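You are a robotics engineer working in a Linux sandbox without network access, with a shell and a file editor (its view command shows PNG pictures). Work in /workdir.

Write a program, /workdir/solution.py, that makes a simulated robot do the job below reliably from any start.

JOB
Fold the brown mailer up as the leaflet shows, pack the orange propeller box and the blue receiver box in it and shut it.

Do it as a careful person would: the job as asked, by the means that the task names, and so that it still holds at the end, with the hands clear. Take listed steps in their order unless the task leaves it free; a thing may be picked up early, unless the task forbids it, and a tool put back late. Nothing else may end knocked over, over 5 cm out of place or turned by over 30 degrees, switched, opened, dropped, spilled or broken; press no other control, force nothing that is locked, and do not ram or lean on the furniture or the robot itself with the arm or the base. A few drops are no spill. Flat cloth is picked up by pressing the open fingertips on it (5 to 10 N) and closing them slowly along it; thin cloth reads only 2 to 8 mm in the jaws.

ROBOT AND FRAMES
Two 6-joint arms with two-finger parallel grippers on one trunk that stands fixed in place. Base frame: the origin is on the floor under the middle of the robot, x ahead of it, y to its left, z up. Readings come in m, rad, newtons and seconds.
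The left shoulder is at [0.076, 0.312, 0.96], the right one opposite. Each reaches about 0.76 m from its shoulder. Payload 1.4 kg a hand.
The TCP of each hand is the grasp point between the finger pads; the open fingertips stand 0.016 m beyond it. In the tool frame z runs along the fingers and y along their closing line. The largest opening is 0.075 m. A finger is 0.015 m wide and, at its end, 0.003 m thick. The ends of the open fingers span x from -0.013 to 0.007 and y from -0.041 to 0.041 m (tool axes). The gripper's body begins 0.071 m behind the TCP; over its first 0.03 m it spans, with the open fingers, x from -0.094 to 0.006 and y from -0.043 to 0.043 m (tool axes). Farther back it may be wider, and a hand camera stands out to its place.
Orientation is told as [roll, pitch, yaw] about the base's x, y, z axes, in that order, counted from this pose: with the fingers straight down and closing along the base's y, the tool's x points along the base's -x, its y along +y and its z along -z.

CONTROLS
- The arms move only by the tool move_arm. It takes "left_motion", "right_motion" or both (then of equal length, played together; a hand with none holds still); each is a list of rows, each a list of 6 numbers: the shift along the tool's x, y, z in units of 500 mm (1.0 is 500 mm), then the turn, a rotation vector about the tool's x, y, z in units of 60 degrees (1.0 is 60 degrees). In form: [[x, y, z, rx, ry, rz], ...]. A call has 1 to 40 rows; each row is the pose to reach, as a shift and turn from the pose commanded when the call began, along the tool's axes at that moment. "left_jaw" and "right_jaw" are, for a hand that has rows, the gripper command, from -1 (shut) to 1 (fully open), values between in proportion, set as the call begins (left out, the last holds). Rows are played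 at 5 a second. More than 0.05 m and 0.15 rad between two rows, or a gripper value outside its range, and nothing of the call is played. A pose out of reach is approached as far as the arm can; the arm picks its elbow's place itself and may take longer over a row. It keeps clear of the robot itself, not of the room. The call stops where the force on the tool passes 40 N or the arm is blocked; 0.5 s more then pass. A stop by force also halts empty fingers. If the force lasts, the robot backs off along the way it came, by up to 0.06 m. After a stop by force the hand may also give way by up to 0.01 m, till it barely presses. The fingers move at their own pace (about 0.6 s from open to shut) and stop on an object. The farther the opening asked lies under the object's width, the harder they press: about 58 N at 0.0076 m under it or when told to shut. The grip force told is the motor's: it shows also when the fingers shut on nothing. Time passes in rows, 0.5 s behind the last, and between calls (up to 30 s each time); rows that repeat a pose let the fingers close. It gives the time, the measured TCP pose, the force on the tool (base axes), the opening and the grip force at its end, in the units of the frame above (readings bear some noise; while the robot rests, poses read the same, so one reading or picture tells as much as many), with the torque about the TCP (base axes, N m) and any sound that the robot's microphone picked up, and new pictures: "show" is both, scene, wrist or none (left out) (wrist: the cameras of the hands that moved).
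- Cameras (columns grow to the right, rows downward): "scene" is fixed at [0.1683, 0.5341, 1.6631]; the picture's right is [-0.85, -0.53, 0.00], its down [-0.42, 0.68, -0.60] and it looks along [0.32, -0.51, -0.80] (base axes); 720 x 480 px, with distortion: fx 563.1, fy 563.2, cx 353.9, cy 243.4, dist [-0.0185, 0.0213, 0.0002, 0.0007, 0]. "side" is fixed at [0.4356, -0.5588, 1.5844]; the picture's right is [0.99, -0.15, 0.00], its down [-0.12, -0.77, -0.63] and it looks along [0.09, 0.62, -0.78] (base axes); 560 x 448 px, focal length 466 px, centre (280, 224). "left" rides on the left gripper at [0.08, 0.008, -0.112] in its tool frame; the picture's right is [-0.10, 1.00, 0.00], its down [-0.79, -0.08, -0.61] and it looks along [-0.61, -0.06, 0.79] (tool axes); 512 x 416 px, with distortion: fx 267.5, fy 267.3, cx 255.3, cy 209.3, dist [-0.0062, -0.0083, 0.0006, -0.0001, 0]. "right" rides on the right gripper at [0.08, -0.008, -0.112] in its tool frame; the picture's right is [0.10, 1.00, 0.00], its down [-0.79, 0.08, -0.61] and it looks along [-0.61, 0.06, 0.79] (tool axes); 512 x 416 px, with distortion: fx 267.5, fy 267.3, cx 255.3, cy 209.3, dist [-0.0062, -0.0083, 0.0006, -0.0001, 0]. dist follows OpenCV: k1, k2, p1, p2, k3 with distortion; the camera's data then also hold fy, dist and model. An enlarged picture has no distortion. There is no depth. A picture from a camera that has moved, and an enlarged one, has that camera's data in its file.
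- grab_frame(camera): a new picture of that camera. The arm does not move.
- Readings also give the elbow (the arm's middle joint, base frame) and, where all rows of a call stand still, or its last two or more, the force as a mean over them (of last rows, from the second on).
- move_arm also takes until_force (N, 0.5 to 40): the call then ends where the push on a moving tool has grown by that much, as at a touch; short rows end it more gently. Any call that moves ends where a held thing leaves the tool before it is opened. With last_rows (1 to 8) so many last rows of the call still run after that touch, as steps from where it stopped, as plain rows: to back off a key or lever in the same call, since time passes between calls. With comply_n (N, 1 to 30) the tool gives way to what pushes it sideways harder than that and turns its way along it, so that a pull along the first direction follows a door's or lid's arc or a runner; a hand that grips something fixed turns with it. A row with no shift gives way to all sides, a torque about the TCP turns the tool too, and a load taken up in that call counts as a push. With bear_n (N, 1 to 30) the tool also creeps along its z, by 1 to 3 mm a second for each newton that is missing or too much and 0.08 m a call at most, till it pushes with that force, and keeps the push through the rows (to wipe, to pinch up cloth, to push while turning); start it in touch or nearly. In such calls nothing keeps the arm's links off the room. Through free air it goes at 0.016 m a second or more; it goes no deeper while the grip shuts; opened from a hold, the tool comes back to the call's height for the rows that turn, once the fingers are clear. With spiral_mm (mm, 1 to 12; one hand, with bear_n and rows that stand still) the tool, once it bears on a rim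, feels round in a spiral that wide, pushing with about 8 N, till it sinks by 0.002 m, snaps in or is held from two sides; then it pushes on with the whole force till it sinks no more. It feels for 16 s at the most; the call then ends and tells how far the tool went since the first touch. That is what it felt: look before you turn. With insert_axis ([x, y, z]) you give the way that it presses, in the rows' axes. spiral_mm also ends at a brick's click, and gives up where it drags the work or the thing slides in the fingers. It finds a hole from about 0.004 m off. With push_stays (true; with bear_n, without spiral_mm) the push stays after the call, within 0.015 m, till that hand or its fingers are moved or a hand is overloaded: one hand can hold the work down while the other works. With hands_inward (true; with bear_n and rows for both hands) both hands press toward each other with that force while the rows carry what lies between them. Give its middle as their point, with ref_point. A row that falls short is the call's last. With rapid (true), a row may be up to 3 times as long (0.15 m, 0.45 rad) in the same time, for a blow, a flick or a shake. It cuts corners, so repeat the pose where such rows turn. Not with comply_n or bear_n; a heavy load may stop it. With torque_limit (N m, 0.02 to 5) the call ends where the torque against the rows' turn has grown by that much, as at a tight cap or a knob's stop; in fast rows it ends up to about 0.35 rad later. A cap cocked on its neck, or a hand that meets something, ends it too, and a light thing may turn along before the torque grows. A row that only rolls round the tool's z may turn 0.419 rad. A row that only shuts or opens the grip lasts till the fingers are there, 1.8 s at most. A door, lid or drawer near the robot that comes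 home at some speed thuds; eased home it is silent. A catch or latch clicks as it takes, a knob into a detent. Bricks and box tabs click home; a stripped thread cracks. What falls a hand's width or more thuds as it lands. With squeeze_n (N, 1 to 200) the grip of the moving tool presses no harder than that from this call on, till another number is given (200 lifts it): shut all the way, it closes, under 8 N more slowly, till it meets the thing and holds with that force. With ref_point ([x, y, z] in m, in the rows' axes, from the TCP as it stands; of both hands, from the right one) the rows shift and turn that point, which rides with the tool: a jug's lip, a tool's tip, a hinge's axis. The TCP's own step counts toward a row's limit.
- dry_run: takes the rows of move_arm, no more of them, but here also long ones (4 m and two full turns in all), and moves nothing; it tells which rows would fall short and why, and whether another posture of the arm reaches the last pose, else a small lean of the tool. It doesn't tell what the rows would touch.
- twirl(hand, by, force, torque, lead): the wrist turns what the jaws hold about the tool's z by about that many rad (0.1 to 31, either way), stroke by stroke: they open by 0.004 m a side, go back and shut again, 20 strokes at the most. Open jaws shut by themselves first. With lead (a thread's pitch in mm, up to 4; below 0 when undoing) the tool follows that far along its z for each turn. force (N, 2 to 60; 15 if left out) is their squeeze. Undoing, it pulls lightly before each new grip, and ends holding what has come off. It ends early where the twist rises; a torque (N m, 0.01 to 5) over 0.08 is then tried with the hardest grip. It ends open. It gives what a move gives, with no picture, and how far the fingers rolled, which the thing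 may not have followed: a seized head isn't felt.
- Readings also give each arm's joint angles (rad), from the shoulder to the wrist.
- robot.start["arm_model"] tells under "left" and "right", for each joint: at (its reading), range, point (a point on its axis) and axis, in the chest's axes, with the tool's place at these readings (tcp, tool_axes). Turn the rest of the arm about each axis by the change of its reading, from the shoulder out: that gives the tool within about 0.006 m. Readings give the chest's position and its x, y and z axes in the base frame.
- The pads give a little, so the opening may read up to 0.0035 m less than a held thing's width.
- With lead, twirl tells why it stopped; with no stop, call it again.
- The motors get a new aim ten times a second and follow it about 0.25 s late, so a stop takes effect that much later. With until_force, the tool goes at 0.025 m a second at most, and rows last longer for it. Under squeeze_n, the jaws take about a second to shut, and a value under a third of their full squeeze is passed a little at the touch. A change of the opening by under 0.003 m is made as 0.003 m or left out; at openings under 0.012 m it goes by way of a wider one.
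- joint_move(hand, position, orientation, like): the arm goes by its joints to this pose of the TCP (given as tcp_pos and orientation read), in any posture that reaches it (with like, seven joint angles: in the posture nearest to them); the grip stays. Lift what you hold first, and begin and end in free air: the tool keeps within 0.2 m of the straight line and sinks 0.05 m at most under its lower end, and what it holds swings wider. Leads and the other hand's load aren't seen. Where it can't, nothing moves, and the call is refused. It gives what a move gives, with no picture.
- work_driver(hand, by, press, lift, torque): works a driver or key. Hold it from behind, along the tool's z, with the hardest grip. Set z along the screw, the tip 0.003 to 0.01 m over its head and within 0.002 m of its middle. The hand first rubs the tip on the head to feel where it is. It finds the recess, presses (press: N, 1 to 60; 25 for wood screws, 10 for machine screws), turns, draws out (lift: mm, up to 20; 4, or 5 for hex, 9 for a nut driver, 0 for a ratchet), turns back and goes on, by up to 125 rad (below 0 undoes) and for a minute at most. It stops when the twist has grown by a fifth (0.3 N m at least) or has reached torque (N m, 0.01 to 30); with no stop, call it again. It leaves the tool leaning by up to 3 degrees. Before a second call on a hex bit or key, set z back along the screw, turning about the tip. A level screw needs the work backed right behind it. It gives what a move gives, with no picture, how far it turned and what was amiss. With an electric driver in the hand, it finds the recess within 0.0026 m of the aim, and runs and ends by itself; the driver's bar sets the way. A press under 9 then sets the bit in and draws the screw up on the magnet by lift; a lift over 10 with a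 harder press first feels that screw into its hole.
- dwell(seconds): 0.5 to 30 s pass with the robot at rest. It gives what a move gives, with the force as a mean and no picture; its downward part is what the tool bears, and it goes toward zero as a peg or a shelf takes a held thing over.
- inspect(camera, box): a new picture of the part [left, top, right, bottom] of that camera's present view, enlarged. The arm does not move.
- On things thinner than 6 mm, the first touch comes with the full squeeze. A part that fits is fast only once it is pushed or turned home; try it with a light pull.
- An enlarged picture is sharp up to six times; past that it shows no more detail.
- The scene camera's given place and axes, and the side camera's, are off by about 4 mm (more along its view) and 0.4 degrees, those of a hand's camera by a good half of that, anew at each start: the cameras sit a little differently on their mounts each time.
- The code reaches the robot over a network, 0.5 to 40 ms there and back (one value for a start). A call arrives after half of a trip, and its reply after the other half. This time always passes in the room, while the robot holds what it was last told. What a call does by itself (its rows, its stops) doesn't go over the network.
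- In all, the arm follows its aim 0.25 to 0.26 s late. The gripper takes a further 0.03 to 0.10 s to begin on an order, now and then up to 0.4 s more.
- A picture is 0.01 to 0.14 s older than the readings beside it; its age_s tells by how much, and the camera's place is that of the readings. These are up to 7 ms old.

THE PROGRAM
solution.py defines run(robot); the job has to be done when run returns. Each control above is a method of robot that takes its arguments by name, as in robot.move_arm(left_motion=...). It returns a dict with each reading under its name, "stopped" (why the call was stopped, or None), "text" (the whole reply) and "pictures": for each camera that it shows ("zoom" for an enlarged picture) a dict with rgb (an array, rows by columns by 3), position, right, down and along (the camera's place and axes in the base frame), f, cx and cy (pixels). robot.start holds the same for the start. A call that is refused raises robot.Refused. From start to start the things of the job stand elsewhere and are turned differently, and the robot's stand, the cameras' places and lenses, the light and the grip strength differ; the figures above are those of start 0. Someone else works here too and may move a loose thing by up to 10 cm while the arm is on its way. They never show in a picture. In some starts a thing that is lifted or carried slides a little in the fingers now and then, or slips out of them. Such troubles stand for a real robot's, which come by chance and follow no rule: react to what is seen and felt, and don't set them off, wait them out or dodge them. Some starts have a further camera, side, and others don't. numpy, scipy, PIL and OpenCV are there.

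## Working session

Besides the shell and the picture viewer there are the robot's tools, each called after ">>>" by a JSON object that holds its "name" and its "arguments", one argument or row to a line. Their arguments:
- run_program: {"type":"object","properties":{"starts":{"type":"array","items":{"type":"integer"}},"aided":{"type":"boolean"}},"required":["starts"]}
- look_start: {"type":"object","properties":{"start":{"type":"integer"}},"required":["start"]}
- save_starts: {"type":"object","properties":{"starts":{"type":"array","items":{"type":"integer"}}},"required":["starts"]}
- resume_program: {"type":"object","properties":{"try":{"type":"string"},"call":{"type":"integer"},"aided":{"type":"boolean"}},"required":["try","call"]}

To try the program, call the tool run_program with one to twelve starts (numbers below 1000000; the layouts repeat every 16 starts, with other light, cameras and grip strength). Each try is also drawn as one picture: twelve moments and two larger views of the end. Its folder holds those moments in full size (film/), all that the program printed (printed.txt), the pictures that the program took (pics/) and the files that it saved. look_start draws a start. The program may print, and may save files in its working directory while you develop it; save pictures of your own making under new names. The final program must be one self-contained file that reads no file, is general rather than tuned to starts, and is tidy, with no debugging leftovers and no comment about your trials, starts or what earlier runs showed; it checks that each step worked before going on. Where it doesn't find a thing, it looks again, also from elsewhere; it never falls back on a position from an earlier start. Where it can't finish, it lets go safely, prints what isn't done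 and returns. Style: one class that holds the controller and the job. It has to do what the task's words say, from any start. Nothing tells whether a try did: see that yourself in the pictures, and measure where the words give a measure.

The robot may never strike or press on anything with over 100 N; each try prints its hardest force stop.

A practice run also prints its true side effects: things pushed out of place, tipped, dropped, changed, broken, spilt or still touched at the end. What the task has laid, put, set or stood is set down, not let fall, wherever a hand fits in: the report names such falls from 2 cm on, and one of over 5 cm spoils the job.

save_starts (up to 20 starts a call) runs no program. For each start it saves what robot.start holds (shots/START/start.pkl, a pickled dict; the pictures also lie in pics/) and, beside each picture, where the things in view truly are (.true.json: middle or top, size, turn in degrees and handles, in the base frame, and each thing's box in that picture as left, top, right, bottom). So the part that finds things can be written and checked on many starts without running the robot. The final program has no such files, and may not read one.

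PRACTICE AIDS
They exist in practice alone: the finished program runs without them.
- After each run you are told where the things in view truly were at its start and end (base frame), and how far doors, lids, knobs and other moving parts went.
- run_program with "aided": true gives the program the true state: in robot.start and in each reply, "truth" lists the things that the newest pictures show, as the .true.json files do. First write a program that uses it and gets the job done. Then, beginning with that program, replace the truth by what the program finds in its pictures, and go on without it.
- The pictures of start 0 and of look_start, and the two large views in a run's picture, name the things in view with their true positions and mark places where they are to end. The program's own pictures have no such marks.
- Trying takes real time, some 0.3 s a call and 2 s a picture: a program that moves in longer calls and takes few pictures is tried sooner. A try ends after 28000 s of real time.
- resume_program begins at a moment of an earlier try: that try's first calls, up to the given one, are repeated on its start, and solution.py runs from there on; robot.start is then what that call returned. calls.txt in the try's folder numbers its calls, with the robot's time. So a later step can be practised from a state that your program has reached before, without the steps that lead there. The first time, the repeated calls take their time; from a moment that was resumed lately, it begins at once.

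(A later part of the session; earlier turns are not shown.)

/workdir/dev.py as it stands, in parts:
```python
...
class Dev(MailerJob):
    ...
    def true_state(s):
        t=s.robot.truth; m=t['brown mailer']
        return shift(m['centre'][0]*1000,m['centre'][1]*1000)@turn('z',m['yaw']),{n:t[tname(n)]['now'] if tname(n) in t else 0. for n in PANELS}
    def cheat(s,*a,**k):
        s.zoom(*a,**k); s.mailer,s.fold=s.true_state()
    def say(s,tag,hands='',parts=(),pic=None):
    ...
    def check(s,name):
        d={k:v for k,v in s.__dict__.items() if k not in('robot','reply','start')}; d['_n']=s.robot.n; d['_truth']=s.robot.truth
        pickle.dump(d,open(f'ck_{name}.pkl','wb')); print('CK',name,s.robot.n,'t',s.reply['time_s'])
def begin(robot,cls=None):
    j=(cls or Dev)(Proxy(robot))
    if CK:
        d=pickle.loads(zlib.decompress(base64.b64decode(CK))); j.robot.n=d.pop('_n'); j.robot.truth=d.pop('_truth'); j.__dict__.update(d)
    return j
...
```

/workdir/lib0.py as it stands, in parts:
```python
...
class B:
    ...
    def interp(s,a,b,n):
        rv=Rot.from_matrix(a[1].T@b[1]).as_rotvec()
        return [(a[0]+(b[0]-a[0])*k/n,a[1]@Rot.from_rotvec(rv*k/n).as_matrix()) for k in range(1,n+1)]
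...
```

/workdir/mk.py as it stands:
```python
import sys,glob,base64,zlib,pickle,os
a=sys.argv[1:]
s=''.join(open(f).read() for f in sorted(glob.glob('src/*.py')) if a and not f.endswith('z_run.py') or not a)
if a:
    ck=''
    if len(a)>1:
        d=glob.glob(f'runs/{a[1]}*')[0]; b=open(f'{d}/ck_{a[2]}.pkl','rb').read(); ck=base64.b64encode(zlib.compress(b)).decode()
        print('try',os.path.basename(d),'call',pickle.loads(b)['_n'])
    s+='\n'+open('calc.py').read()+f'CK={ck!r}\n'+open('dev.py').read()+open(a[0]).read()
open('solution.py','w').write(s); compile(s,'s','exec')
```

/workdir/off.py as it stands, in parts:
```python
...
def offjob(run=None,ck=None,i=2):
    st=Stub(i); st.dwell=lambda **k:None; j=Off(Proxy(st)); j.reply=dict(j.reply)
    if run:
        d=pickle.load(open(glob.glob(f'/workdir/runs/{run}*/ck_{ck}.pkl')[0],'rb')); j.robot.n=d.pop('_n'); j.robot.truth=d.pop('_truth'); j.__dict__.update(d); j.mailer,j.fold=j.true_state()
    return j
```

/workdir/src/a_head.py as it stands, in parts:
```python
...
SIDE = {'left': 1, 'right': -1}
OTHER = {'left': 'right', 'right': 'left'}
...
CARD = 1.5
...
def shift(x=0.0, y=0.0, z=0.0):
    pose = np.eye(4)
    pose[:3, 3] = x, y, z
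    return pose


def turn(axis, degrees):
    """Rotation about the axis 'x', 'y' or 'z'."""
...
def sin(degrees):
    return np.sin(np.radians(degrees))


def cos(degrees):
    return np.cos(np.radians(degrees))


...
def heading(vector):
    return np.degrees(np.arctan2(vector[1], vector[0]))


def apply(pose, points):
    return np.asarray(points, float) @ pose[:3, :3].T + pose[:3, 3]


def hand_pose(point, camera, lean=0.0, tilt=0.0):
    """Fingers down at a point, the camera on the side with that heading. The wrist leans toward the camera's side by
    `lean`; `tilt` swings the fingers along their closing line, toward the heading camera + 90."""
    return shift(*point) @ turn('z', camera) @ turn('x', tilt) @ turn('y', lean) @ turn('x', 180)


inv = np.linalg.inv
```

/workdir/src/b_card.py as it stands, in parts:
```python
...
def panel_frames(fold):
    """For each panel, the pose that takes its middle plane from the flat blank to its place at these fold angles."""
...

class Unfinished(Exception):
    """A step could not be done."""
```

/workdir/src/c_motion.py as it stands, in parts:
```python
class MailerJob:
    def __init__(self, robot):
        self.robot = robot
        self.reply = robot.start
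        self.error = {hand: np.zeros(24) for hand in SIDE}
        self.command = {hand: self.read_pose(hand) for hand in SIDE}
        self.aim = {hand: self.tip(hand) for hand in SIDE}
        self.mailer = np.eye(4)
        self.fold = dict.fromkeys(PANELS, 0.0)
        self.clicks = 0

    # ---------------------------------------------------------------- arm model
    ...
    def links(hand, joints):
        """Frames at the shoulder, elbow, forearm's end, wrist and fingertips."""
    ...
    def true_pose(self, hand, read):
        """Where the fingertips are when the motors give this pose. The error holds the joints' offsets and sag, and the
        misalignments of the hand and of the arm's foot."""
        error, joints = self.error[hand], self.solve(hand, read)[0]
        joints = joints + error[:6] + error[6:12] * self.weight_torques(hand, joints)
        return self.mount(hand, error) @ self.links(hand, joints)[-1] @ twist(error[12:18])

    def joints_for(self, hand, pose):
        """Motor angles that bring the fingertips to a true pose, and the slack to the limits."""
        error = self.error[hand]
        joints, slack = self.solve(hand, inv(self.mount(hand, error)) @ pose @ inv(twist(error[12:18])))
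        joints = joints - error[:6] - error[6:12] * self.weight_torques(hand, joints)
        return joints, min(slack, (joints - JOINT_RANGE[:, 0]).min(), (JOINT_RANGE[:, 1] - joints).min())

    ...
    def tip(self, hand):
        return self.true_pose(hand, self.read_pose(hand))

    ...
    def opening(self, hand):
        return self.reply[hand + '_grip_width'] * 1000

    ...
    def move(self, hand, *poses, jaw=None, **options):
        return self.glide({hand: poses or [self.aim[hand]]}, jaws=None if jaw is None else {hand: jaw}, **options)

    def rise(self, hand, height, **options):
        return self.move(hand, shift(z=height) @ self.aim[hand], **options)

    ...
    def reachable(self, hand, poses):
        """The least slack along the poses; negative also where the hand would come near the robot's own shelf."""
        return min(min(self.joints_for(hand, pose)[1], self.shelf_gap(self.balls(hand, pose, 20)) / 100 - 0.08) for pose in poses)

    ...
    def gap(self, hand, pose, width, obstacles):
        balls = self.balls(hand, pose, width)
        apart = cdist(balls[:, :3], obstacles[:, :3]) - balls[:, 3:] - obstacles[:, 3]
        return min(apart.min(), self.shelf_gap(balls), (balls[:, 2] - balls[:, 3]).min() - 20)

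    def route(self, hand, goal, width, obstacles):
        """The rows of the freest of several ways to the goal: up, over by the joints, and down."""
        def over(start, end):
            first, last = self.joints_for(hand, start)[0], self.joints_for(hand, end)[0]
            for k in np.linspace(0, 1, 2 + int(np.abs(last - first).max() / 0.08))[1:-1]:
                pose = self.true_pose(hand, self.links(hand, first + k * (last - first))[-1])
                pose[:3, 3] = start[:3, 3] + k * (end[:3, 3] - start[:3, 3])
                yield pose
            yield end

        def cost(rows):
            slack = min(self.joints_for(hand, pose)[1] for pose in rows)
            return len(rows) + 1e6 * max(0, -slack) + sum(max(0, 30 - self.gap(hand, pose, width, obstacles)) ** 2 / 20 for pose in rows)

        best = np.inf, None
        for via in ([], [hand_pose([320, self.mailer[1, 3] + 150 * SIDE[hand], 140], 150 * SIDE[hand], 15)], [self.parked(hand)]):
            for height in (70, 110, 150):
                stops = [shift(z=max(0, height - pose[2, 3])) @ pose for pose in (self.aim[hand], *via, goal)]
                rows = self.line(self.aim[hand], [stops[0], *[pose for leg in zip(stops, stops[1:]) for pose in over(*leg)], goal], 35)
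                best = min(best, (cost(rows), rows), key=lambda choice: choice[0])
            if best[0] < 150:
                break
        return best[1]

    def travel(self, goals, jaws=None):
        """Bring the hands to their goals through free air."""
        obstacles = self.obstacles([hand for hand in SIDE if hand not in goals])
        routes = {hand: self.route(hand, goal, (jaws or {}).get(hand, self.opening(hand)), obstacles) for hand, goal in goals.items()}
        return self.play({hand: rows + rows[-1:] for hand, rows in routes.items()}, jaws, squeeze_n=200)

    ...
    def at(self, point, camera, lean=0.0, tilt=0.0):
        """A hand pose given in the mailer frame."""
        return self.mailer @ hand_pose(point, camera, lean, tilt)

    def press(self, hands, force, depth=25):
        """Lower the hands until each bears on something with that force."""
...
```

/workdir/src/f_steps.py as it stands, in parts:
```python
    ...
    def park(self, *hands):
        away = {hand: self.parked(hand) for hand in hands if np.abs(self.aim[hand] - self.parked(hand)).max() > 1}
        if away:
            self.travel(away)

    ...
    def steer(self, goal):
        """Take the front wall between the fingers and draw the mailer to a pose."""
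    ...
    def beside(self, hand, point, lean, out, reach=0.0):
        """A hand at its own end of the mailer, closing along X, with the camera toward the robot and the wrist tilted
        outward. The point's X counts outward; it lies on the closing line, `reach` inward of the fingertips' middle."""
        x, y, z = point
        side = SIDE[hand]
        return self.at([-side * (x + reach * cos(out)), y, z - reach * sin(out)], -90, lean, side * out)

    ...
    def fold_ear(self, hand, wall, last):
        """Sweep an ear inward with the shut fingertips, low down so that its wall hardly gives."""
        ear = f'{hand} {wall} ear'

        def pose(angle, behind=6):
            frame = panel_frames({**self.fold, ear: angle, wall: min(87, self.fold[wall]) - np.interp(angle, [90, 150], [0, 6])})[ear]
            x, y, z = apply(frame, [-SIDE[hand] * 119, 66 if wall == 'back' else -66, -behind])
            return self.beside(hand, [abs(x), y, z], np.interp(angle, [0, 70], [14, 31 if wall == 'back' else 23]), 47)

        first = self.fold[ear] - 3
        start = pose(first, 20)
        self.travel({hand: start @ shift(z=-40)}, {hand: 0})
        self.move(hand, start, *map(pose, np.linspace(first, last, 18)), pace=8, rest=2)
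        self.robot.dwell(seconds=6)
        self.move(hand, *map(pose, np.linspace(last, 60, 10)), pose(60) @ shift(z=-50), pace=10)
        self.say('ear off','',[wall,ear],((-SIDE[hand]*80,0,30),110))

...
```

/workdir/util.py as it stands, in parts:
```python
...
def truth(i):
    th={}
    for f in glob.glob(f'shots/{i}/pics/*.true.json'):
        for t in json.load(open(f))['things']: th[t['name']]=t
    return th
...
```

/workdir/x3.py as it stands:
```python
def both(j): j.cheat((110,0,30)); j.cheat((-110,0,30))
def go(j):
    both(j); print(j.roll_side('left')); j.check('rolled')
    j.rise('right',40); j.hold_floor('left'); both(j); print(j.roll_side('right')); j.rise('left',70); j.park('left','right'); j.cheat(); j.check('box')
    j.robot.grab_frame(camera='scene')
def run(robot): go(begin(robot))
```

View /workdir/v/a.png

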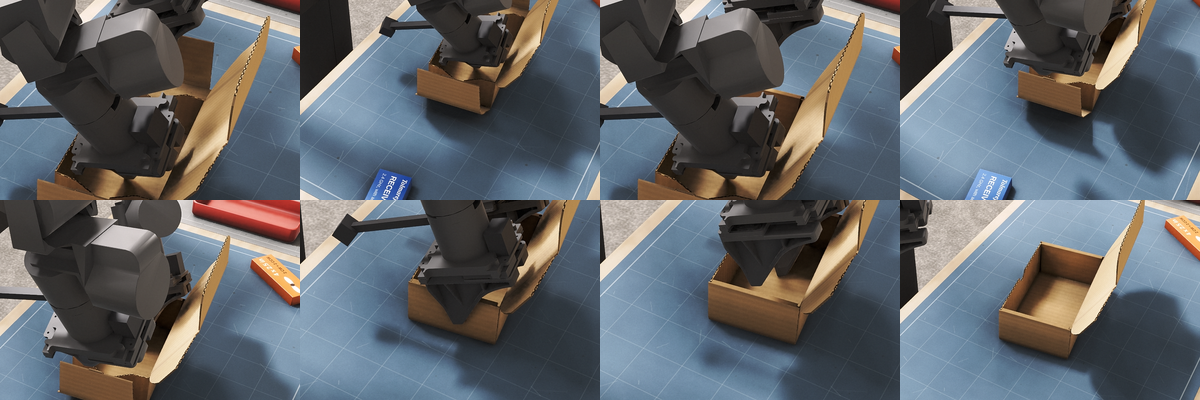

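```bash
cd /workdir; python - <<'E'
import re
s=open('src/c_motion.py').read()
old=s[s.index('    def route(self'):s.index('        def cost(rows):')]
new='''    def swing(self, hand, *stops):
        """Poses along straight pieces between the stops, turning the way that the joints allow."""
        for start, end in zip(stops, stops[1:]):
            first, last = self.joints_for(hand, start)[0], self.joints_for(hand, end)[0]
            for k in np.linspace(0, 1, 2 + int(np.abs(last - first).max() / 0.08))[1:-1]:
                pose = self.true_pose(hand, self.links(hand, first + k * (last - first))[-1])
                pose[:3, 3] = start[:3, 3] + k * (end[:3, 3] - start[:3, 3])
                yield pose
            yield end

    def route(self, hand, goal, width, obstacles):
        """The rows of the freest of several ways to the goal: up, over and down."""
'''
s=s.replace(old,new).replace("*[pose for leg in zip(stops, stops[1:]) for pose in over(*leg)]","*self.swing(hand, *stops)")
s=s.replace("        self.clicks = 0\n","        self.box = {}\n        self.clicks = 0\n")
open('src/c_motion.py','w').write(s)
s=open('src/b_card.py').read()
s=s.replace("\n\n\nclass Unfinished","\nBOXES = {'orange': np.array([110.0, 38, 17]), 'blue': np.array([66.0, 46, 17])}\n\n\nclass Unfinished")
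open('src/b_card.py','w').write(s)
open('src/g_pack.py','w').write('''

    # ---------------------------------------------------------------- the two boxes

    def choose_carry(self, name, goals, cameras, leans):
        """The hand, its grip in the box's frame, and the box's poses at both ends, for the easiest carry to one of the goals."""
        obstacles, choices = self.obstacles([]), []
        for hand in SIDE:
            for camera in cameras:
                for rank, lean in enumerate(leans):
                    grip = hand_pose([0, 0, 4], camera, lean)
                    for start in (self.box[name], self.box[name] @ turn('z', 180)):
                        for goal in goals:
                            slack = self.reachable(hand, [start @ grip, shift(z=45) @ start @ grip, goal @ grip, shift(z=70) @ goal @ grip])
                            if slack > 0.03 and self.gap(hand, shift(z=25) @ start @ grip, 75, obstacles) > -5:
                                choices.append((min(slack, 0.15) - 0.02 * rank + 1e-4 * SIDE[hand] * start[1, 3], hand, grip, start, goal))
        return max(choices, key=lambda choice: choice[0])[1:] if choices else None

    def carry(self, name, hand, grip, start, goal):
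        """Pick a box up and set it down at the goal. Tells whether it stayed in the fingers."""
        width = abs(grip[:2, 1]) @ BOXES[name][:2]
        self.park(OTHER[hand])
        self.travel({hand: shift(z=32) @ start @ grip}, {hand: 75})
        self.move(hand, start @ grip, pace=10, rest=2)
        self.say('at box',hand[0])
        self.move(hand, jaw=0, rest=6, squeeze_n=30)
        stops = [shift(z=24) @ start, shift(z=24) @ goal]
        if np.hypot(*(inv(self.mailer) @ goal)[:2, 3]) < 50:
            stops[1:] = [shift(*self.mailer[:3, 0] * -SIDE[hand] * away + [0, 0, height]) @ goal
                         for away, height in ((175, 24), (155, 72), (0, 72))]
        stops = [stop @ grip for stop in stops]
        held = abs(self.opening(hand) - width + 1) < 4 and self.move(hand, stops[0], *self.swing(hand, *stops), pace=25, rest=3)
        self.say('over',hand[0],(),((0,0,50),130))
        held = held and self.move(hand, shift(z=-1) @ goal @ grip, pace=8, rest=2) and self.opening(hand) > width - 5
        self.say('down',hand[0],(),((0,0,50),130))
        self.move(hand, shift(z=1) @ self.tip(hand), jaw=min(75, width + 8), rest=3, squeeze_n=200)
        self.rise(hand, 70 - self.aim[hand][2, 3] + 10)
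        return held

    def push_back(self, hand):
        """Push the orange box against the back wall to make room in front of it."""
        def pose(y, z):
            return self.at([0, y, z], 90 + 90 * SIDE[hand], 15)

        self.move(hand, pose(-22, 60), jaw=0)
        self.move(hand, pose(-22, 8), pose(11, 8), pace=7, rest=2)
        self.say('pushed',hand[0],(),((0,0,50),130))
        self.move(hand, pose(-3, 10), pose(-3, 80))
''')
s=open('dev.py').read()
s=s.replace("    def cheat(s,*a,**k):\n","""    def true_boxes(s):
        for n,k in (('orange','orange propeller box'),('blue','blue receiver box')):
            t=s.robot.truth[k]; s.box[n]=shift(t['centre'][0]*1000,t['centre'][1]*1000,t['foot_top_z'][0]*1000-740)@turn('z',t['yaw'])
    def boxes(s):
        s.true_boxes(); M=s.true_state()[0]
        print({n:((inv(M)@b)[:3,3].round().tolist(),round(heading((inv(M)@b)[:,0]))) for n,b in s.box.items()})
    def cheat(s,*a,**k):
""")
open('dev.py','w').write(s)
open('x3.py','w').write('''def go(j):
    j.true_boxes()
    c=j.choose_carry('orange',[j.mailer@shift(0,9,CARD)],(0,180),(15,5,28,36)); print(c[0],c[1][:3,2])
    print(j.carry('orange',*c)); j.push_back(c[0]); j.park(c[0]); j.cheat(); j.boxes()
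    c=j.choose_carry('blue',[j.mailer@shift(0,-15,CARD)],(-90,),(21,15,26)); print(c[0],c[1][:3,2])
    print(j.carry('blue',*c)); j.park(c[0]); j.cheat((0,50,80),200); j.boxes(); j.check('packed')
def run(robot): go(begin(robot))
''')
E
cat > t.py <<'E'
from off import *
j=offjob('059','box'); exec(open('x3.py').read()); go(j)
E
python t.py; python mk.py x3.py 059 box
```

```text
left [ 0.5  0.  -0.9]
False
WARN ['go:4', 'push_back:701', 'move:273', 'glide:270'] ['left'] {'gap': 999.0, 'shelf': 75.66, 'slack': -0.04}
WARN ['go:4', 'push_back:702', 'move:273', 'glide:270'] ['left'] {'gap': 999.0, 'shelf': 56.26, 'slack': -0.22}
WARN ['go:4', 'push_back:704', 'move:273', 'glide:270'] ['left'] {'gap': 999.0, 'shelf': 56.9, 'slack': -0.27}
WARN ['<module>:2', 'go:4', 'park:427', 'travel:337'] ['left'] {'gap': 999.0, 'shelf': 85.53, 'slack': -0.27}
{'orange': ([-259.0, 166.0, 0.0], -135), 'blue': ([287.0, -26.0, 0.0], 4)}
right [-0.   0.4 -0.9]
False
{'orange': ([-259.0, 166.0, 0.0], -135), 'blue': ([287.0, -26.0, 0.0], 4)}
try 059_start2 call 346
```

```bash
cd /workdir; python - <<'E'
s=open('src/g_pack.py').read()
s=s.replace("""        def pose(y, z):
            return self.at([0, y, z], 90 + 90 * SIDE[hand], 15)
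""","""        def pose(y, z):
            return shift(*apply(self.mailer, [0, y, z]) - self.aim[hand][:3, 3]) @ self.aim[hand]
""")
open('src/g_pack.py','w').write(s)
E
python t.py; python mk.py x3.py 059 box
```

```text
left [ 0.5  0.  -0.9]
False
{'orange': ([-259.0, 166.0, 0.0], -135), 'blue': ([287.0, -26.0, 0.0], 4)}
right [-0.   0.4 -0.9]
False
{'orange': ([-259.0, 166.0, 0.0], -135), 'blue': ([287.0, -26.0, 0.0], 4)}
try 059_start2 call 346
```

>>> {"name": "resume_program", "arguments": {
  "try": "059_start2",
  "call": 346,
  "aided": true
}}

```text
start 2: the program ran to its end; ended at 620 s after 26 calls; force stops 0; side effects: none; picture: runs/060_start2/film.png
truly, at the start (base frame, m): brown mailer middle [0.392, -0.06, 0.741], turned -84.0 degrees; orange propeller box middle [0.579, 0.179, 0.748], turned 143.0 degrees; brown mailer inside top [0.396, -0.06, 0.742], turned -84.0 degrees; blue receiver box middle [0.53, -0.328, 0.748], turned -76.0 degrees; arm middle [0.406, 0.555, 0.763], turned -140.0 degrees; gold thumb nut middle [0.459, 0.546, 0.768], turned -90.0 degrees; top deck middle [0.459, 0.6, 0.766], turned -90.0 degrees; carbon bottom plate middle [0.459, 0.6, 0.754], turned -90.0 degrees; scrap tray middle [0.469, 0.345, 0.755], turned -90.0 degrees; arm middle [0.512, 0.555, 0.763], turned -40.0 degrees; arm middle [0.406, 0.645, 0.763], turned 140.0 degrees; gold thumb nut middle [0.459, 0.654, 0.768], turned -90.0 degrees; quadcopter motor middle [0.334, -0.57, 0.754], turned 30.0 degrees; quadcopter motor middle [0.334, -0.635, 0.754], turned -50.0 degrees; yellow flight battery middle [0.409, -0.565, 0.75], turned -78.0 degrees; arm middle [0.512, 0.645, 0.763], turned 40.0 degrees
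truly, at the end (base frame, m): brown mailer middle [0.451, -0.099, 0.741], turned -82.0 degrees; orange propeller box middle [0.479, -0.095, 0.75], turned 95.0 degrees; brown mailer inside top [0.455, -0.099, 0.742], turned -82.0 degrees; blue receiver box middle [0.434, -0.098, 0.75], turned -82.0 degrees; scrap tray middle [0.469, 0.345, 0.755], turned -90.0 degrees; brown mailer right front ear middle [0.434, -0.186, 0.768], turned to 89.4 degrees (shut 90.0, open 0.0); brown mailer right wall top middle [0.463, -0.182, 0.798], turned to 87.1 degrees (shut 90.0, open 0.0); brown mailer right outer wall middle [0.463, -0.184, 0.77], turned to 89.5 degrees (shut 90.0, open 0.0); brown mailer right inner wall middle [0.462, -0.179, 0.77], turned to 92.2 degrees (shut 90.0, open 0.0); arm middle [0.406, 0.555, 0.763], turned -140.0 degrees; brown mailer right back ear middle [0.492, -0.178, 0.768], turned to 89.4 degrees (shut 90.0, open 0.0); brown mailer front wall middle [0.401, -0.106, 0.769], turned to 90.5 degrees (shut 90.0, open 0.0); brown mailer right lid wing middle [0.54, -0.186, 0.843], turned to 0.1 degrees (shut 90.0, open 0.0); quadcopter motor middle [0.334, -0.57, 0.754], turned 30.0 degrees; yellow flight battery middle [0.409, -0.565, 0.75], turned -78.0 degrees; gold thumb nut middle [0.459, 0.546, 0.768], turned -90.0 degrees
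truly, parts that move: brown mailer front wall turns from 90 (shut) to 0 (open) degrees: 90.9 at the start, 90.5 to 90.9 on the way, 90.5 at the end; brown mailer left inner wall turns from 90 (shut) to 0 (open) degrees: 13 at the start, 13 to 100.1 on the way, 86.8 at the end; brown mailer back wall turns from 90 (shut) to 0 (open) degrees: 85.9 at the start, 85.1 to 89.3 on the way, 89.3 at the end; brown mailer left front ear turns from 90 (shut) to 0 (open) degrees: 87.1 at the start, 87.1 to 90.1 on the way, 89.4 at the end; brown mailer left back ear turns from 90 (shut) to 0 (open) degrees: 84.7 at the start, 84.7 to 90.1 on the way, 89.4 at the end; brown mailer left wall top turns from 90 (shut) to 0 (open) degrees: 36.5 at the start, 36.5 to 101.5 on the way, 92.5 at the end; brown mailer left outer wall turns from 90 (shut) to 0 (open) degrees: 36.3 at the start, 36.3 to 90.5 on the way, 89.5 at the end; brown mailer right front ear turns from 90 (shut) to 0 (open) degrees: 87.1 at the start, 86.6 to 90 on the way, 89.4 at the end
left [ 0.5  0.  -0.9]
348 at box l [-261.   164.4    4.6] e [-1.5 -1.4  0.6] F [ 1. -0. -1.] w 74.5
351 over l [-2.   6.6 79.1] e [-2.  -2.4  1.6] F [-2. -2. -1.] w 36.5
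353 down l [-0.7  6.7  6.8] e [-0.7 -2.3  2.3] F [ 0. -0.  0.] w 36.5
True
358 pushed l [-0.6  9.8  9.5] e [-0.6 -1.2  1.5] F [-2. -0.  0.] w 0.0
{'orange': ([0.0, 29.0, 2.0], 178), 'blue': ([287.0, -26.0, 0.0], 4)}
right [-0.   0.4 -0.9]
363 at box r [287.2 -26.7   5.3] e [ 0.  -0.5  1.3] F [ 1. -1.  4.] w 74.9
366 over r [ -2.4 -15.8  77.2] e [-2.4 -0.8 -0.3] F [ 1. -0.  1.] w 64.2
368 down r [ -0.3 -16.5   6.9] e [-0.3 -1.5  2.4] F [ 1. -2.  6.] w 64.2
True
{'orange': ([-0.0, 28.0, 2.0], 177), 'blue': ([-3.0, -17.0, 2.0], 0)}
CK packed 372 t 619.7
```

```bash
cd /workdir; cat > t.py <<'E'
from off import *
j=offjob('060','packed')
def P(L,t,x,a,off=0): return apply(panel_frames({**j.fold,'back':90,'lid':L,'tuck':t})['tuck'],[x,207.7+a,-off])
for pos in ((400,-60),(410,-90),(440,-90)):
  j.mailer=shift(*pos)@turn('z',-90); print(pos)
  for h in SIDE:
    for lean in (20,30,40,50):
        print(' ',h,lean,[round(float(j.reachable(h,[j.at(P(-20,b+20,-SIDE[h]*20,35),90+90*SIDE[h],lean,-SIDE[h]*b)])),2) for b in (-10,0,10,20,30,45,60,75,90)],
          [round(float(j.reachable(h,[j.at(P(L,t,0,38)+[0,w/2*cos(b),w/2*sin(b)],90+90*SIDE[h],lean-10,-SIDE[h]*b)])),2) for L,t,b,w in ((-20,55,15,50),(0,70,10,50),(20,90,0,50),(35,118,8,38),(66,118,39,38),(90,90,0,50))])
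E
python t.py
```

```text
(400, -60)
  left 20 [-1.05, -0.43, 0.17, 0.7, 0.98, 1.06, 0.74, 0.16, -0.08] [-0.32, -0.02, 0.07, 0.55, 0.41, 0.69]
  left 30 [-0.6, 0.01, 0.58, 0.92, 1.08, 1.0, 0.77, 0.1, -0.06] [0.14, 0.45, 0.48, 0.81, 0.42, 0.95]
  left 40 [-0.14, 0.43, 0.86, 1.09, 1.05, 0.95, 0.66, 0.09, -0.13] [0.57, 0.75, 0.74, 1.04, 0.45, 1.15]
  left 50 [0.31, 0.8, 0.89, 0.99, 1.04, 0.9, 0.54, 0.2, -0.17] [0.93, 0.99, 0.98, 1.12, 0.32, 1.04]
  right 20 [-0.25, 0.24, 0.56, 0.85, 1.0, 0.86, 0.6, 0.13, -0.32] [0.5, 0.52, 0.48, 0.79, 0.41, 0.94]
  right 30 [-0.01, 0.39, 0.69, 0.95, 0.94, 0.76, 0.52, 0.09, -0.4] [0.66, 0.67, 0.63, 0.94, 0.42, 1.11]
  right 40 [0.18, 0.52, 0.81, 0.92, 0.9, 0.7, 0.46, 0.04, -0.45] [0.8, 0.81, 0.78, 1.07, 0.45, 1.01]
  right 50 [0.34, 0.65, 0.73, 0.79, 0.85, 0.66, 0.44, 0.07, -0.45] [0.93, 0.95, 0.89, 0.96, 0.33, 0.9]
(410, -90)
  left 20 [-1.46, -0.82, -0.21, 0.37, 0.89, 1.08, 0.84, 0.16, 0.03] [-0.75, -0.44, -0.36, 0.23, 0.51, 0.35]
  left 30 [-0.96, -0.34, 0.24, 0.79, 1.1, 1.02, 0.77, 0.14, 0.04] [-0.25, 0.06, 0.15, 0.72, 0.52, 0.85]
  left 40 [-0.47, 0.11, 0.66, 1.08, 1.07, 0.97, 0.66, 0.21, -0.03] [0.21, 0.54, 0.63, 0.98, 0.48, 1.13]
  left 50 [0.03, 0.55, 0.92, 1.02, 1.07, 0.95, 0.54, 0.32, -0.07] [0.63, 0.94, 0.94, 1.14, 0.32, 1.05]
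  right 20 [-0.27, 0.22, 0.55, 0.84, 0.93, 0.82, 0.55, 0.12, -0.38] [0.52, 0.54, 0.49, 0.8, 0.51, 0.95]
  right 30 [-0.08, 0.34, 0.65, 0.88, 0.87, 0.74, 0.48, 0.09, -0.45] [0.65, 0.66, 0.62, 0.94, 0.52, 1.07]
  right 40 [0.09, 0.45, 0.75, 0.83, 0.82, 0.69, 0.45, 0.04, -0.48] [0.77, 0.78, 0.74, 1.01, 0.42, 1.0]
  right 50 [0.22, 0.54, 0.7, 0.74, 0.78, 0.67, 0.44, 0.09, -0.46] [0.87, 0.89, 0.85, 0.93, 0.34, 0.88]
(440, -90)
  left 20 [-1.89, -1.2, -0.54, 0.08, 0.64, 1.04, 0.86, 0.38, 0.17] [-1.08, -0.74, -0.67, -0.04, 0.66, 0.07]
  left 30 [-1.39, -0.72, -0.09, 0.5, 1.03, 0.98, 0.77, 0.4, 0.09] [-0.57, -0.24, -0.16, 0.46, 0.59, 0.57]
  left 40 [-0.89, -0.26, 0.33, 0.87, 1.04, 0.94, 0.69, 0.45, 0.03] [-0.11, 0.24, 0.32, 0.91, 0.48, 1.02]
  left 50 [-0.38, 0.18, 0.71, 0.99, 1.04, 0.93, 0.77, 0.37, -0.0] [0.31, 0.67, 0.78, 1.11, 0.42, 1.03]
  right 20 [-0.62, 0.05, 0.47, 0.79, 0.89, 0.86, 0.65, 0.2, -0.29] [0.44, 0.47, 0.42, 0.75, 0.62, 0.88]
  right 30 [-0.39, 0.21, 0.58, 0.85, 0.84, 0.8, 0.59, 0.22, -0.34] [0.58, 0.61, 0.55, 0.88, 0.56, 1.02]
  right 40 [-0.19, 0.34, 0.68, 0.81, 0.8, 0.76, 0.56, 0.19, -0.36] [0.7, 0.72, 0.67, 0.98, 0.47, 0.99]
  right 50 [0.03, 0.44, 0.7, 0.74, 0.76, 0.72, 0.56, 0.17, -0.34] [0.81, 0.84, 0.79, 0.92, 0.35, 0.87]
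```

```bash
cd /workdir; python - <<'E'
s=open('src/c_motion.py').read()
s=s.replace("for height in (70, 110, 150):","for height in (70, 110, 150, 200):")
open('src/c_motion.py','w').write(s)
open('src/h_shut.py','w').write('''
    # ---------------------------------------------------------------- shutting

    def on_tuck(self, hand, lid, tuck, tilt, along=36):
        point = apply(panel_frames({**self.fold, 'lid': lid, 'tuck': tuck})['tuck'], [-SIDE[hand] * 18, 207.7 + along, 0])
        return self.at(point, 90 + 90 * SIDE[hand], 40, -SIDE[hand] * tilt)

    def hold_lid(self, hand):
        """Pinch the tuck flap, stand the lid upright and bear on it."""
        lid, tuck = self.fold['lid'], self.fold['tuck']
        tilt = max(8, lid + tuck)
        start = self.on_tuck(hand, lid, tuck, tilt)
        self.travel({hand: shift(z=40) @ start}, {hand: 50})
        self.move(hand, start, pace=10)
        self.say('at tuck',hand[0],['lid','tuck'],((0,60,110),130))
        self.move(hand, jaw=0, rest=6, squeeze_n=50)
        self.say('pinched',hand[0],['lid','tuck'],((0,60,110),130))
        steps = [(lid + k * (-4 - lid), tilt + k * max(0, 28 - tilt)) for k in np.linspace(0, 1, 7)]
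        self.move(hand, *[shift(z=-2.5) @ self.on_tuck(hand, lid, tilt - lid, tilt) for lid, tilt in steps], pace=6)
        self.say('upright',hand[0],['lid','tuck'],((0,60,110),130))
        self.press([hand], 9, 12)
        self.say('borne',hand[0],['lid','tuck'],((0,60,110),130))

    def fold_wing(self, hand, last):
        wing = hand + ' wing'

        def pose(angle, behind=6):
            x, y, z = apply(panel_frames({**self.fold, wing: angle})[wing], [-SIDE[hand] * 116, 165, -behind])
            return self.beside(hand, [abs(x), y, z], np.interp(angle, [0, 70], [14, 28]), 47)

        first = self.fold[wing] - 3
        start = pose(first, 22)
        self.travel({hand: start @ shift(z=-40)}, {hand: 0})
        P=[wing,'lid','tuck']; Z=((0,60,110),130)
        self.move(hand, start, *map(pose, np.linspace(first, 50, 6)), pace=8, rest=2)
        self.say('wing 50','lr',P,Z)
        self.move(hand, *map(pose, np.linspace(50, 100, 6)), pace=8, rest=2)
        self.say('wing 100','lr',P,Z)
        self.move(hand, *map(pose, np.linspace(100, last, 6)), pace=8, rest=2)
        self.say('wing on','lr',P,Z)
        self.robot.dwell(seconds=8)
        self.move(hand, *map(pose, np.linspace(last, 60, 10)), pose(60) @ shift(z=-50), pace=10)
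        self.say('wing off','',P,Z)

    def free_lid(self, hand):
        self.move(hand, shift(z=1) @ self.tip(hand), jaw=50, rest=4, squeeze_n=200)
        self.move(hand, shift(z=15) @ self.aim[hand] @ shift(z=-40))
''')
open('x3.py','w').write('''def look(j): j.cheat((0,60,110),130)
def go(j):
    look(j); j.hold_lid('left'); look(j); j.fold_wing('right',150); j.check('wing1'); j.free_lid('left'); j.park('left'); look(j); j.say('free','',['lid','tuck','right wing'])
    j.check('wing1b')
def run(robot): go(begin(robot))
''')
E
cat > t.py <<'E'
from off import *
j=offjob('060','packed'); print(j.fold['lid'],j.fold['tuck']); j.fold['tuck']=9; exec(open('x3.py').read()); go(j)
E
python t.py; python mk.py x3.py 060 packed
```

```text
-28.2 33.7
WARN ['<module>:2', 'go:3', 'hold_lid:717', 'travel:337'] ['left'] {'gap': 999.0, 'shelf': 118.71, 'slack': -0.28}
WARN ['go:3', 'hold_lid:718', 'move:273', 'glide:270'] ['left'] {'gap': 999.0, 'shelf': 135.78, 'slack': -0.21}
WARN ['go:3', 'hold_lid:720', 'move:273', 'glide:270'] ['left'] {'gap': 999.0, 'shelf': 135.78, 'slack': -0.03}
WARN ['go:3', 'hold_lid:723', 'move:273', 'glide:270'] ['left'] {'gap': 999.0, 'shelf': 139.67, 'slack': 0.04}
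try 060_start2 call 372
```

```bash
cd /workdir; ls shots/2/pics; python - <<'E'
s=open('src/h_shut.py').read()
s=s.replace("tilt = max(8, lid + tuck)","tilt = max(15, lid + tuck)").replace("90 + 90 * SIDE[hand], 40,","90 + 90 * SIDE[hand], 44,")
open('src/h_shut.py','w').write(s)
open('x3.py','w').write('''def look(j): j.cheat((0,60,110),130)
def go(j):
    j.steer(shift(410,-75)@turn('z',-90)); j.park('left','right'); j.robot.grab_frame(camera='left'); j.robot.grab_frame(camera='right'); look(j); j.say('steered','',['lid','tuck']); j.check('steered')
    if j.fold['tuck']>30: j.fold['tuck']=9
    j.hold_lid('left'); look(j); j.fold_wing('right',150); j.check('wing1'); j.free_lid('left'); j.park('left'); look(j); j.say('free','',['lid','tuck','right wing'])
    j.check('wing1b')
def run(robot): go(begin(robot))
''')
E
cat > t.py <<'E'
from off import *
j=offjob('060','packed'); j.robot._r.grab_frame=lambda **k:0; j.fold['tuck']=9; exec(open('x3.py').read()); go(j)
E
python t.py; python mk.py x3.py 060 packed
```

```text
000_left.json
000_left.png
000_left.true.json
000_right.json
000_right.png
000_right.true.json
000_scene.json
000_scene.png
000_scene.true.json
000_side.json
000_side.png
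000_side.true.json
try 060_start2 call 372
```

>>> {"name": "resume_program", "arguments": {
  "try": "060_start2",
  "call": 372,
  "aided": true
}}

```text
start 2: the program ran to its end; ended at 689 s after 41 calls; force stops 0; side effects: none; picture: runs/061_start2/film.png
truly, at the start (base frame, m): brown mailer middle [0.392, -0.06, 0.741], turned -84.0 degrees; orange propeller box middle [0.579, 0.179, 0.748], turned 143.0 degrees; brown mailer inside top [0.396, -0.06, 0.742], turned -84.0 degrees; blue receiver box middle [0.53, -0.328, 0.748], turned -76.0 degrees; arm middle [0.406, 0.555, 0.763], turned -140.0 degrees; gold thumb nut middle [0.459, 0.546, 0.768], turned -90.0 degrees; top deck middle [0.459, 0.6, 0.766], turned -90.0 degrees; carbon bottom plate middle [0.459, 0.6, 0.754], turned -90.0 degrees; scrap tray middle [0.469, 0.345, 0.755], turned -90.0 degrees; arm middle [0.512, 0.555, 0.763], turned -40.0 degrees; arm middle [0.406, 0.645, 0.763], turned 140.0 degrees; gold thumb nut middle [0.459, 0.654, 0.768], turned -90.0 degrees; quadcopter motor middle [0.334, -0.57, 0.754], turned 30.0 degrees; quadcopter motor middle [0.334, -0.635, 0.754], turned -50.0 degrees; yellow flight battery middle [0.409, -0.565, 0.75], turned -78.0 degrees; arm middle [0.512, 0.645, 0.763], turned 40.0 degrees
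truly, at the end (base frame, m): brown mailer middle [0.422, -0.077, 0.741], turned -90.0 degrees; orange propeller box middle [0.447, -0.076, 0.75], turned 88.0 degrees; brown mailer inside top [0.426, -0.077, 0.742], turned -90.0 degrees; blue receiver box middle [0.401, -0.072, 0.75], turned -91.0 degrees; brown mailer right lid wing middle [0.465, -0.154, 0.853], turned to 92.1 degrees (shut 90.0, open 0.0); brown mailer right wall top middle [0.421, -0.161, 0.798], turned to 87.1 degrees (shut 90.0, open 0.0); brown mailer right outer wall middle [0.421, -0.163, 0.77], turned to 89.5 degrees (shut 90.0, open 0.0); brown mailer right inner wall middle [0.421, -0.158, 0.77], turned to 92.2 degrees (shut 90.0, open 0.0); brown mailer right back ear middle [0.449, -0.161, 0.767], turned to 89.5 degrees (shut 90.0, open 0.0); brown mailer tuck flap middle [0.492, -0.077, 0.918], turned to 33.9 degrees (shut 90.0, open 0.0); brown mailer lid middle [0.485, -0.077, 0.846], turned to -17.1 degrees (shut 90.0, open 0.0); brown mailer back wall middle [0.472, -0.077, 0.77], turned to 91.0 degrees (shut 90.0, open 0.0); brown mailer front wall middle [0.37, -0.077, 0.769], turned to 89.7 degrees (shut 90.0, open 0.0); brown mailer left wall top middle [0.422, 0.007, 0.798], turned to 92.4 degrees (shut 90.0, open 0.0); scrap tray middle [0.469, 0.345, 0.755], turned -90.0 degrees; brown mailer left lid wing middle [0.487, 0.021, 0.847], turned to 0.1 degrees (shut 90.0, open 0.0)
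truly, parts that move: brown mailer right wall top turns from 90 (shut) to 0 (open) degrees: 87.1 at the start, 87.1 to 87.1 on the way, 87.1 at the end; brown mailer right outer wall turns from 90 (shut) to 0 (open) degrees: 89.5 at the start, 89.5 to 89.5 on the way, 89.5 at the end; brown mailer right inner wall turns from 90 (shut) to 0 (open) degrees: 92.2 at the start, 92.2 to 92.2 on the way, 92.2 at the end; brown mailer front wall turns from 90 (shut) to 0 (open) degrees: 90.5 at the start, 89.7 to 90.5 on the way, 89.7 at the end; brown mailer right back ear turns from 90 (shut) to 0 (open) degrees: 89.4 at the start, 89.4 to 89.5 on the way, 89.5 at the end; brown mailer right lid wing turns from 90 (shut) to 0 (open) degrees: 0.1 at the start, 0.1 to 154.9 on the way, 92.1 at the end; brown mailer lid turns from 90 (shut) to 0 (open) degrees: -28.3 at the start, -28.3 to 0.7 on the way, -17.1 at the end; brown mailer left lid wing turns from 90 (shut) to 0 (open) degrees: 0.1 at the start, 0.1 to 0.1 on the way, 0.1 at the end
383 steered [-28.2, 33.7] [0. 0.] 0 0
CK steered 383 t 640.3
386 at tuck l [-19.3 110.  181.4] e [-1.3 -1.8  2.4] F [-1.  0.  0.] w 49.8 [-28.2, 33.1] [0. 0.] 0 0
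388 pinched l [-19.1 109.6 179.5] e [-1.1 -2.3  0.6] F [-2. -1. -0.] w 1.1 [-28.3, 43.6] [ 0. 16.] 0 0
390 upright l [-17.6  45.9 189.4] e [0.4 2.9 2.9] F [1. 2. 0.] w 1.1 [0.7, 27.5] [ 1. 14.] 0 0
398 borne l [-17.4  53.  186.7] e [ 0.6  9.9 13.7] F [-1.  0.  5.] w 1.1 [-5.1, 36.9] [ 0. 13.] -1 0
402 wing 50 l [-17.9  39.7 186.7] e [ 0.6  9.9 13.7] F [-2. -1.  7.] w 1.1 r [108.9  32.9 116.4] e [ 2.1  4.1 -0.1] F [2. 3. 0.] w 0.0 [41.9, -5.5, 37.2] [1. 0.] 0 0
404 wing 100 l [-17.9  39.7 186.7] e [ 0.6  9.9 13.7] F [-2. -0.  6.] w 1.1 r [ 77.9  14.2 115.7] e [ 1.3 -1.3 -1.9] F [0. 1. 0.] w 0.0 [99.5, -5.6, 37.3] [1. 0.] 0 0
406 wing on l [-17.9  39.8 186.7] e [ 0.6 10.1 13.7] F [-2. -1.  4.] w 1.1 r [ 47.1  26.3 114.4] e [ 0.2 -3.8 -2. ] F [ 1. -2.  0.] w 0.0 [154.9, -5.6, 37.4] [1. 0.] 0 0
409 wing off [92.1, -5.7, 37.5] [1. 1.] 1 0
CK wing1 409 t 681.0
413 free [-17.1, 33.9, 92.1] [0. 0.] 0 0
CK wing1b 413 t 688.7
```

```bash
cd /workdir; python - <<'E'
s=open('src/h_shut.py').read()
s=s.replace("""        self.say('at tuck',hand[0],['lid','tuck'],((0,60,110),130))
""","").replace("""        self.say('pinched',hand[0],['lid','tuck'],((0,60,110),130))
""","").replace("""        self.say('upright',hand[0],['lid','tuck'],((0,60,110),130))
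""","")
a=s.index("        self.move(hand, start, *map(pose, np.linspace(first, 50"); b=s.index("        self.say('wing on'")
s=s[:a]+"        self.move(hand, start, *map(pose, np.linspace(first, last, 18)), pace=8, rest=2)\n"+s[b:]
s+='''
    def bend_tuck(self, hand):
        """Turn the pinched tuck flap down against the lid."""
        lid, tilt = self.fold['lid'], self.fold['lid'] + self.fold['tuck']
        steps = [(lid + k * (-25 - lid), tilt + k * (72 - tilt)) for k in np.linspace(0, 1, 12)]
        self.move(hand, *[shift(z=-4) @ self.on_tuck(hand, lid, tilt - lid, tilt) for lid, tilt in steps], pace=7)
        self.say('bent',hand[0],['lid','tuck'],((0,60,110),130))
        self.robot.dwell(seconds=5)
        self.move(hand, *[shift(z=-2) @ self.on_tuck(hand, -22, tilt + 22, tilt) for tilt in (66, 58, 50, 42)], pace=7)

    def shut_lid(self, hand):
        """Bow lid and tuck flap down under one fingertip, take both between the fingers, lead the flap in behind the front
        wall, and press the lid home with the rear finger."""
        def pose(panel, along, lid, tuck, tilt, reach, clear=1.5):
            point = apply(panel_frames({**self.fold, 'lid': lid, 'tuck': tuck})[panel], [0, 207.7 + along, -clear])
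            return self.at(point + reach * np.array([0, cos(tilt), sin(tilt)]), 90 + 90 * SIDE[hand], 25, -SIDE[hand] * tilt)

        P=['lid','tuck']; Z=((0,20,90),130)
        lid, tuck = self.fold['lid'], self.fold['tuck']
        start = pose('tuck', 35, lid, tuck, 12, 26, 14)
        self.travel({hand: shift(z=20) @ start}, {hand: 52})
        bow = [(np.interp(k, [0, 0.4, 1], [lid, lid + 6, max(15, lid + 10)]), tuck + k * (105 - tuck), 12 - 12 * k) for k in np.linspace(0, 1, 8)]
        self.move(hand, start, *[pose('tuck', 33, *step, 26) for step in bow[:4]], pace=6)
        self.say('bow1',hand[0],P,Z)
        self.move(hand, *[pose('tuck', 33, *step, 26) for step in bow[4:]], pace=6)
        self.say('bow2',hand[0],P,Z)
        self.move(hand, pose('tuck', 33, 26, 112, 0, 20), pose('tuck', 33, 34, 116, 2, 17.5), jaw=35, pace=6)
        self.say('v',hand[0],P,Z)
        self.move(hand, *[pose('tuck', 33, lid, 116, lid - 32, 17.5) for lid in range(38, 55, 4)], pace=6)
        self.say('v54',hand[0],P,Z)
        self.move(hand, *[pose('tuck', 33, lid, 116, lid - 32, 17.5) for lid in range(58, 71, 4)], pace=6)
        self.say('v70',hand[0],P,Z)
        self.move(hand, *[pose('lid', -33 + 8 * k, 70 + 4 * k, 0, 38 - 38 * k, -17.5) for k in np.linspace(0, 1, 6)], pace=8)
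        self.say('turned',hand[0],P,Z)
        self.move(hand, pose('lid', -25, 78, 0, 0, -27), jaw=54, pace=6)
        self.move(hand, pose('lid', -25, 90, 0, 0, -27), pace=5)
        self.say('home',hand[0],P,Z)
        self.press([hand], 10, 8)
        self.say('pressed',hand[0],P,Z)
        self.robot.dwell(seconds=8)
        self.rise(hand, 50)
        self.say('off',hand[0],P,Z)
'''
open('src/h_shut.py','w').write(s)
open('x3.py','w').write('''def look(j): j.cheat((0,60,110),130)
def go(j):
    j.hold_lid('right'); look(j); j.fold_wing('left',148); j.park('left'); look(j); j.check('wing2')
    j.bend_tuck('right'); j.free_lid('right'); look(j); j.say('free','',['lid','tuck','left wing']); j.check('tuck')
    j.shut_lid('right'); j.park('right'); j.robot.dwell(seconds=20); j.say('end','',['lid','tuck','front'],((0,0,50),130))
def run(robot): go(begin(robot))
''')
E
cat > t.py <<'E'
from off import *
j=offjob('061','wing1b'); exec(open('x3.py').read()); go(j)
E
python t.py; python mk.py x3.py 061 wing1b
```

```text
try 061_start2 call 413
```

>>> {"name": "resume_program", "arguments": {
  "try": "061_start2",
  "call": 413,
  "aided": true
}}

```text
start 2: the program ran to its end; ended at 807 s after 51 calls; force stops 0; side effects: none; picture: runs/062_start2/film.png
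truly, at the start (base frame, m): brown mailer middle [0.392, -0.06, 0.741], turned -84.0 degrees; orange propeller box middle [0.579, 0.179, 0.748], turned 143.0 degrees; brown mailer inside top [0.396, -0.06, 0.742], turned -84.0 degrees; blue receiver box middle [0.53, -0.328, 0.748], turned -76.0 degrees; arm middle [0.406, 0.555, 0.763], turned -140.0 degrees; gold thumb nut middle [0.459, 0.546, 0.768], turned -90.0 degrees; top deck middle [0.459, 0.6, 0.766], turned -90.0 degrees; carbon bottom plate middle [0.459, 0.6, 0.754], turned -90.0 degrees; scrap tray middle [0.469, 0.345, 0.755], turned -90.0 degrees; arm middle [0.512, 0.555, 0.763], turned -40.0 degrees; arm middle [0.406, 0.645, 0.763], turned 140.0 degrees; gold thumb nut middle [0.459, 0.654, 0.768], turned -90.0 degrees; quadcopter motor middle [0.334, -0.57, 0.754], turned 30.0 degrees; quadcopter motor middle [0.334, -0.635, 0.754], turned -50.0 degrees; yellow flight battery middle [0.409, -0.565, 0.75], turned -78.0 degrees; arm middle [0.512, 0.645, 0.763], turned 40.0 degrees
truly, at the end (base frame, m): brown mailer middle [0.43, -0.078, 0.741], turned -91.0 degrees; orange propeller box middle [0.455, -0.077, 0.75], turned 86.0 degrees; blue receiver box middle [0.405, -0.072, 0.75], turned -92.0 degrees; brown mailer right lid wing middle [0.424, -0.155, 0.81], turned to 92.0 degrees (shut 90.0, open 0.0); brown mailer right wall top middle [0.428, -0.162, 0.798], turned to 87.1 degrees (shut 90.0, open 0.0); scrap tray middle [0.469, 0.345, 0.755], turned -90.0 degrees; brown mailer right outer wall middle [0.428, -0.164, 0.77], turned to 89.5 degrees (shut 90.0, open 0.0); brown mailer right inner wall middle [0.428, -0.159, 0.77], turned to 92.1 degrees (shut 90.0, open 0.0);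 brown mailer tuck flap middle [0.372, -0.077, 0.85], turned to 45.4 degrees (shut 90.0, open 0.0); brown mailer right back ear middle [0.456, -0.162, 0.767], turned to 89.5 degrees (shut 90.0, open 0.0); arm middle [0.406, 0.555, 0.763], turned -140.0 degrees; brown mailer lid middle [0.438, -0.078, 0.826], turned to 54.1 degrees (shut 90.0, open 0.0); quadcopter motor middle [0.334, -0.57, 0.754], turned 30.0 degrees; brown mailer front wall middle [0.379, -0.077, 0.769], turned to 90.8 degrees (shut 90.0, open 0.0); gold thumb nut middle [0.459, 0.546, 0.768], turned -90.0 degrees; yellow flight battery middle [0.409, -0.565, 0.75], turned -78.0 degrees
truly, parts that move: brown mailer right wall top turns from 90 (shut) to 0 (open) degrees: 87.1 at the start, 87.1 to 87.1 on the way, 87.1 at the end; brown mailer right outer wall turns from 90 (shut) to 0 (open) degrees: 89.5 at the start, 89.5 to 89.5 on the way, 89.5 at the end; brown mailer right inner wall turns from 90 (shut) to 0 (open) degrees: 92.2 at the start, 92.1 to 92.2 on the way, 92.1 at the end; brown mailer right back ear turns from 90 (shut) to 0 (open) degrees: 89.4 at the start, 89.4 to 89.5 on the way, 89.5 at the end; brown mailer front wall turns from 90 (shut) to 0 (open) degrees: 90.5 at the start, 89.7 to 91.4 on the way, 90.8 at the end; brown mailer right lid wing turns from 90 (shut) to 0 (open) degrees: 0.1 at the start, 0.1 to 154.9 on the way, 92 at the end; brown mailer left wall top turns from 90 (shut) to 0 (open) degrees: 92.5 at the start, 92.4 to 92.5 on the way, 92.4 at the end; brown mailer left front ear turns from 90 (shut) to 0 (open) degrees: 89.4 at the start, 89.4 to 89.5 on the way, 89.5 at the end
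425 borne r [ 16.8  50.  185.2] e [-1.2 12.2 11.8] F [ 3. -1.  5.] w 1.1 [-14.2, 46.0] [ 0. -3.] 0 0
429 wing on l [-49.9  35.6 119.6] e [-2.1 -2.6  0.5] F [-0. -2.  1.] w 0.0 r [ 16.7  53.  185.1] e [-1.3 12.2 11.7] F [ 1. -0.  4.] w 1.1 [147.2, -14.6, 46.3] [0. 0.] 0 0
432 wing off [87.5, -14.7, 46.4] [0. 0.] 0 0
CK wing2 434 t 732.2
436 bent r [ 16.1  56.4 161.5] e [-1.9  0.5  6.2] F [ 2. -0.  2.] w 1.1 [-25.0, 97.7] [-1. -1.] 0 0
441 free [-23.0, 56.2, 87.5] [0. 0.] 0 0
CK tuck 441 t 746.6
444 bow1 r [ -0.8  76.3 175.3] e [-0.8  1.8  1.3] F [-0.  3.  3.] w 52.4 [-8.8, 75.3] [0. 0.] 0 0
446 bow2 r [ -0.1  15.3 138.8] e [-0.1 -6.1  0.1] F [-0.  0.  2.] w 52.4 [34.7, 77.5] [0. 9.] 0 0
448 v r [ -0.1  -6.7 113.2] e [-0.1 -1.2  0.2] F [-1.  1.  1.] w 34.6 [53.7, 64.9] [ 0. 24.] 1 0
450 v54 r [  0.6 -22.   89.4] e [ 0.6 -1.1 -0.9] F [-0.  2.  0.] w 34.6 [68.7, 64.6] [ 0. 24.] 1 0
452 v70 r [ -0. -28.  69.] e [-0.  -0.9 -0.3] F [ 1. -0.  2.] w 34.6 [80.5, 64.5] [ 0. 24.] 0 0
454 turned r [ -0.8 -35.   80. ] e [-0.8  3.1  0.4] F [ 1. -1.  1.] w 34.6 [78.5, 56.1] [ 1. 19.] -2 0
457 home r [ -0.4 -47.8  63.9] e [-0.4  3.1  4.9] F [ 3. -2. 12.] w 53.6 [87.6, 42.8] [ 2. 13.] -2 0
458 pressed r [ -0.4 -47.8  63.9] e [-0.4  3.1  4.9] F [ 3. -2. 12.] w 53.6 [87.6, 42.7] [ 2. 13.] -2 0
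461 off r [  0.4 -50.7 107.7] e [ 0.4  0.2 -1.3] F [-0.  1. -2.] w 53.6 [62.7, 45.0] [ 2. 13.] -2 0
464 end [54.1, 45.4, 90.8] [ 3. 13.] -1 0
```

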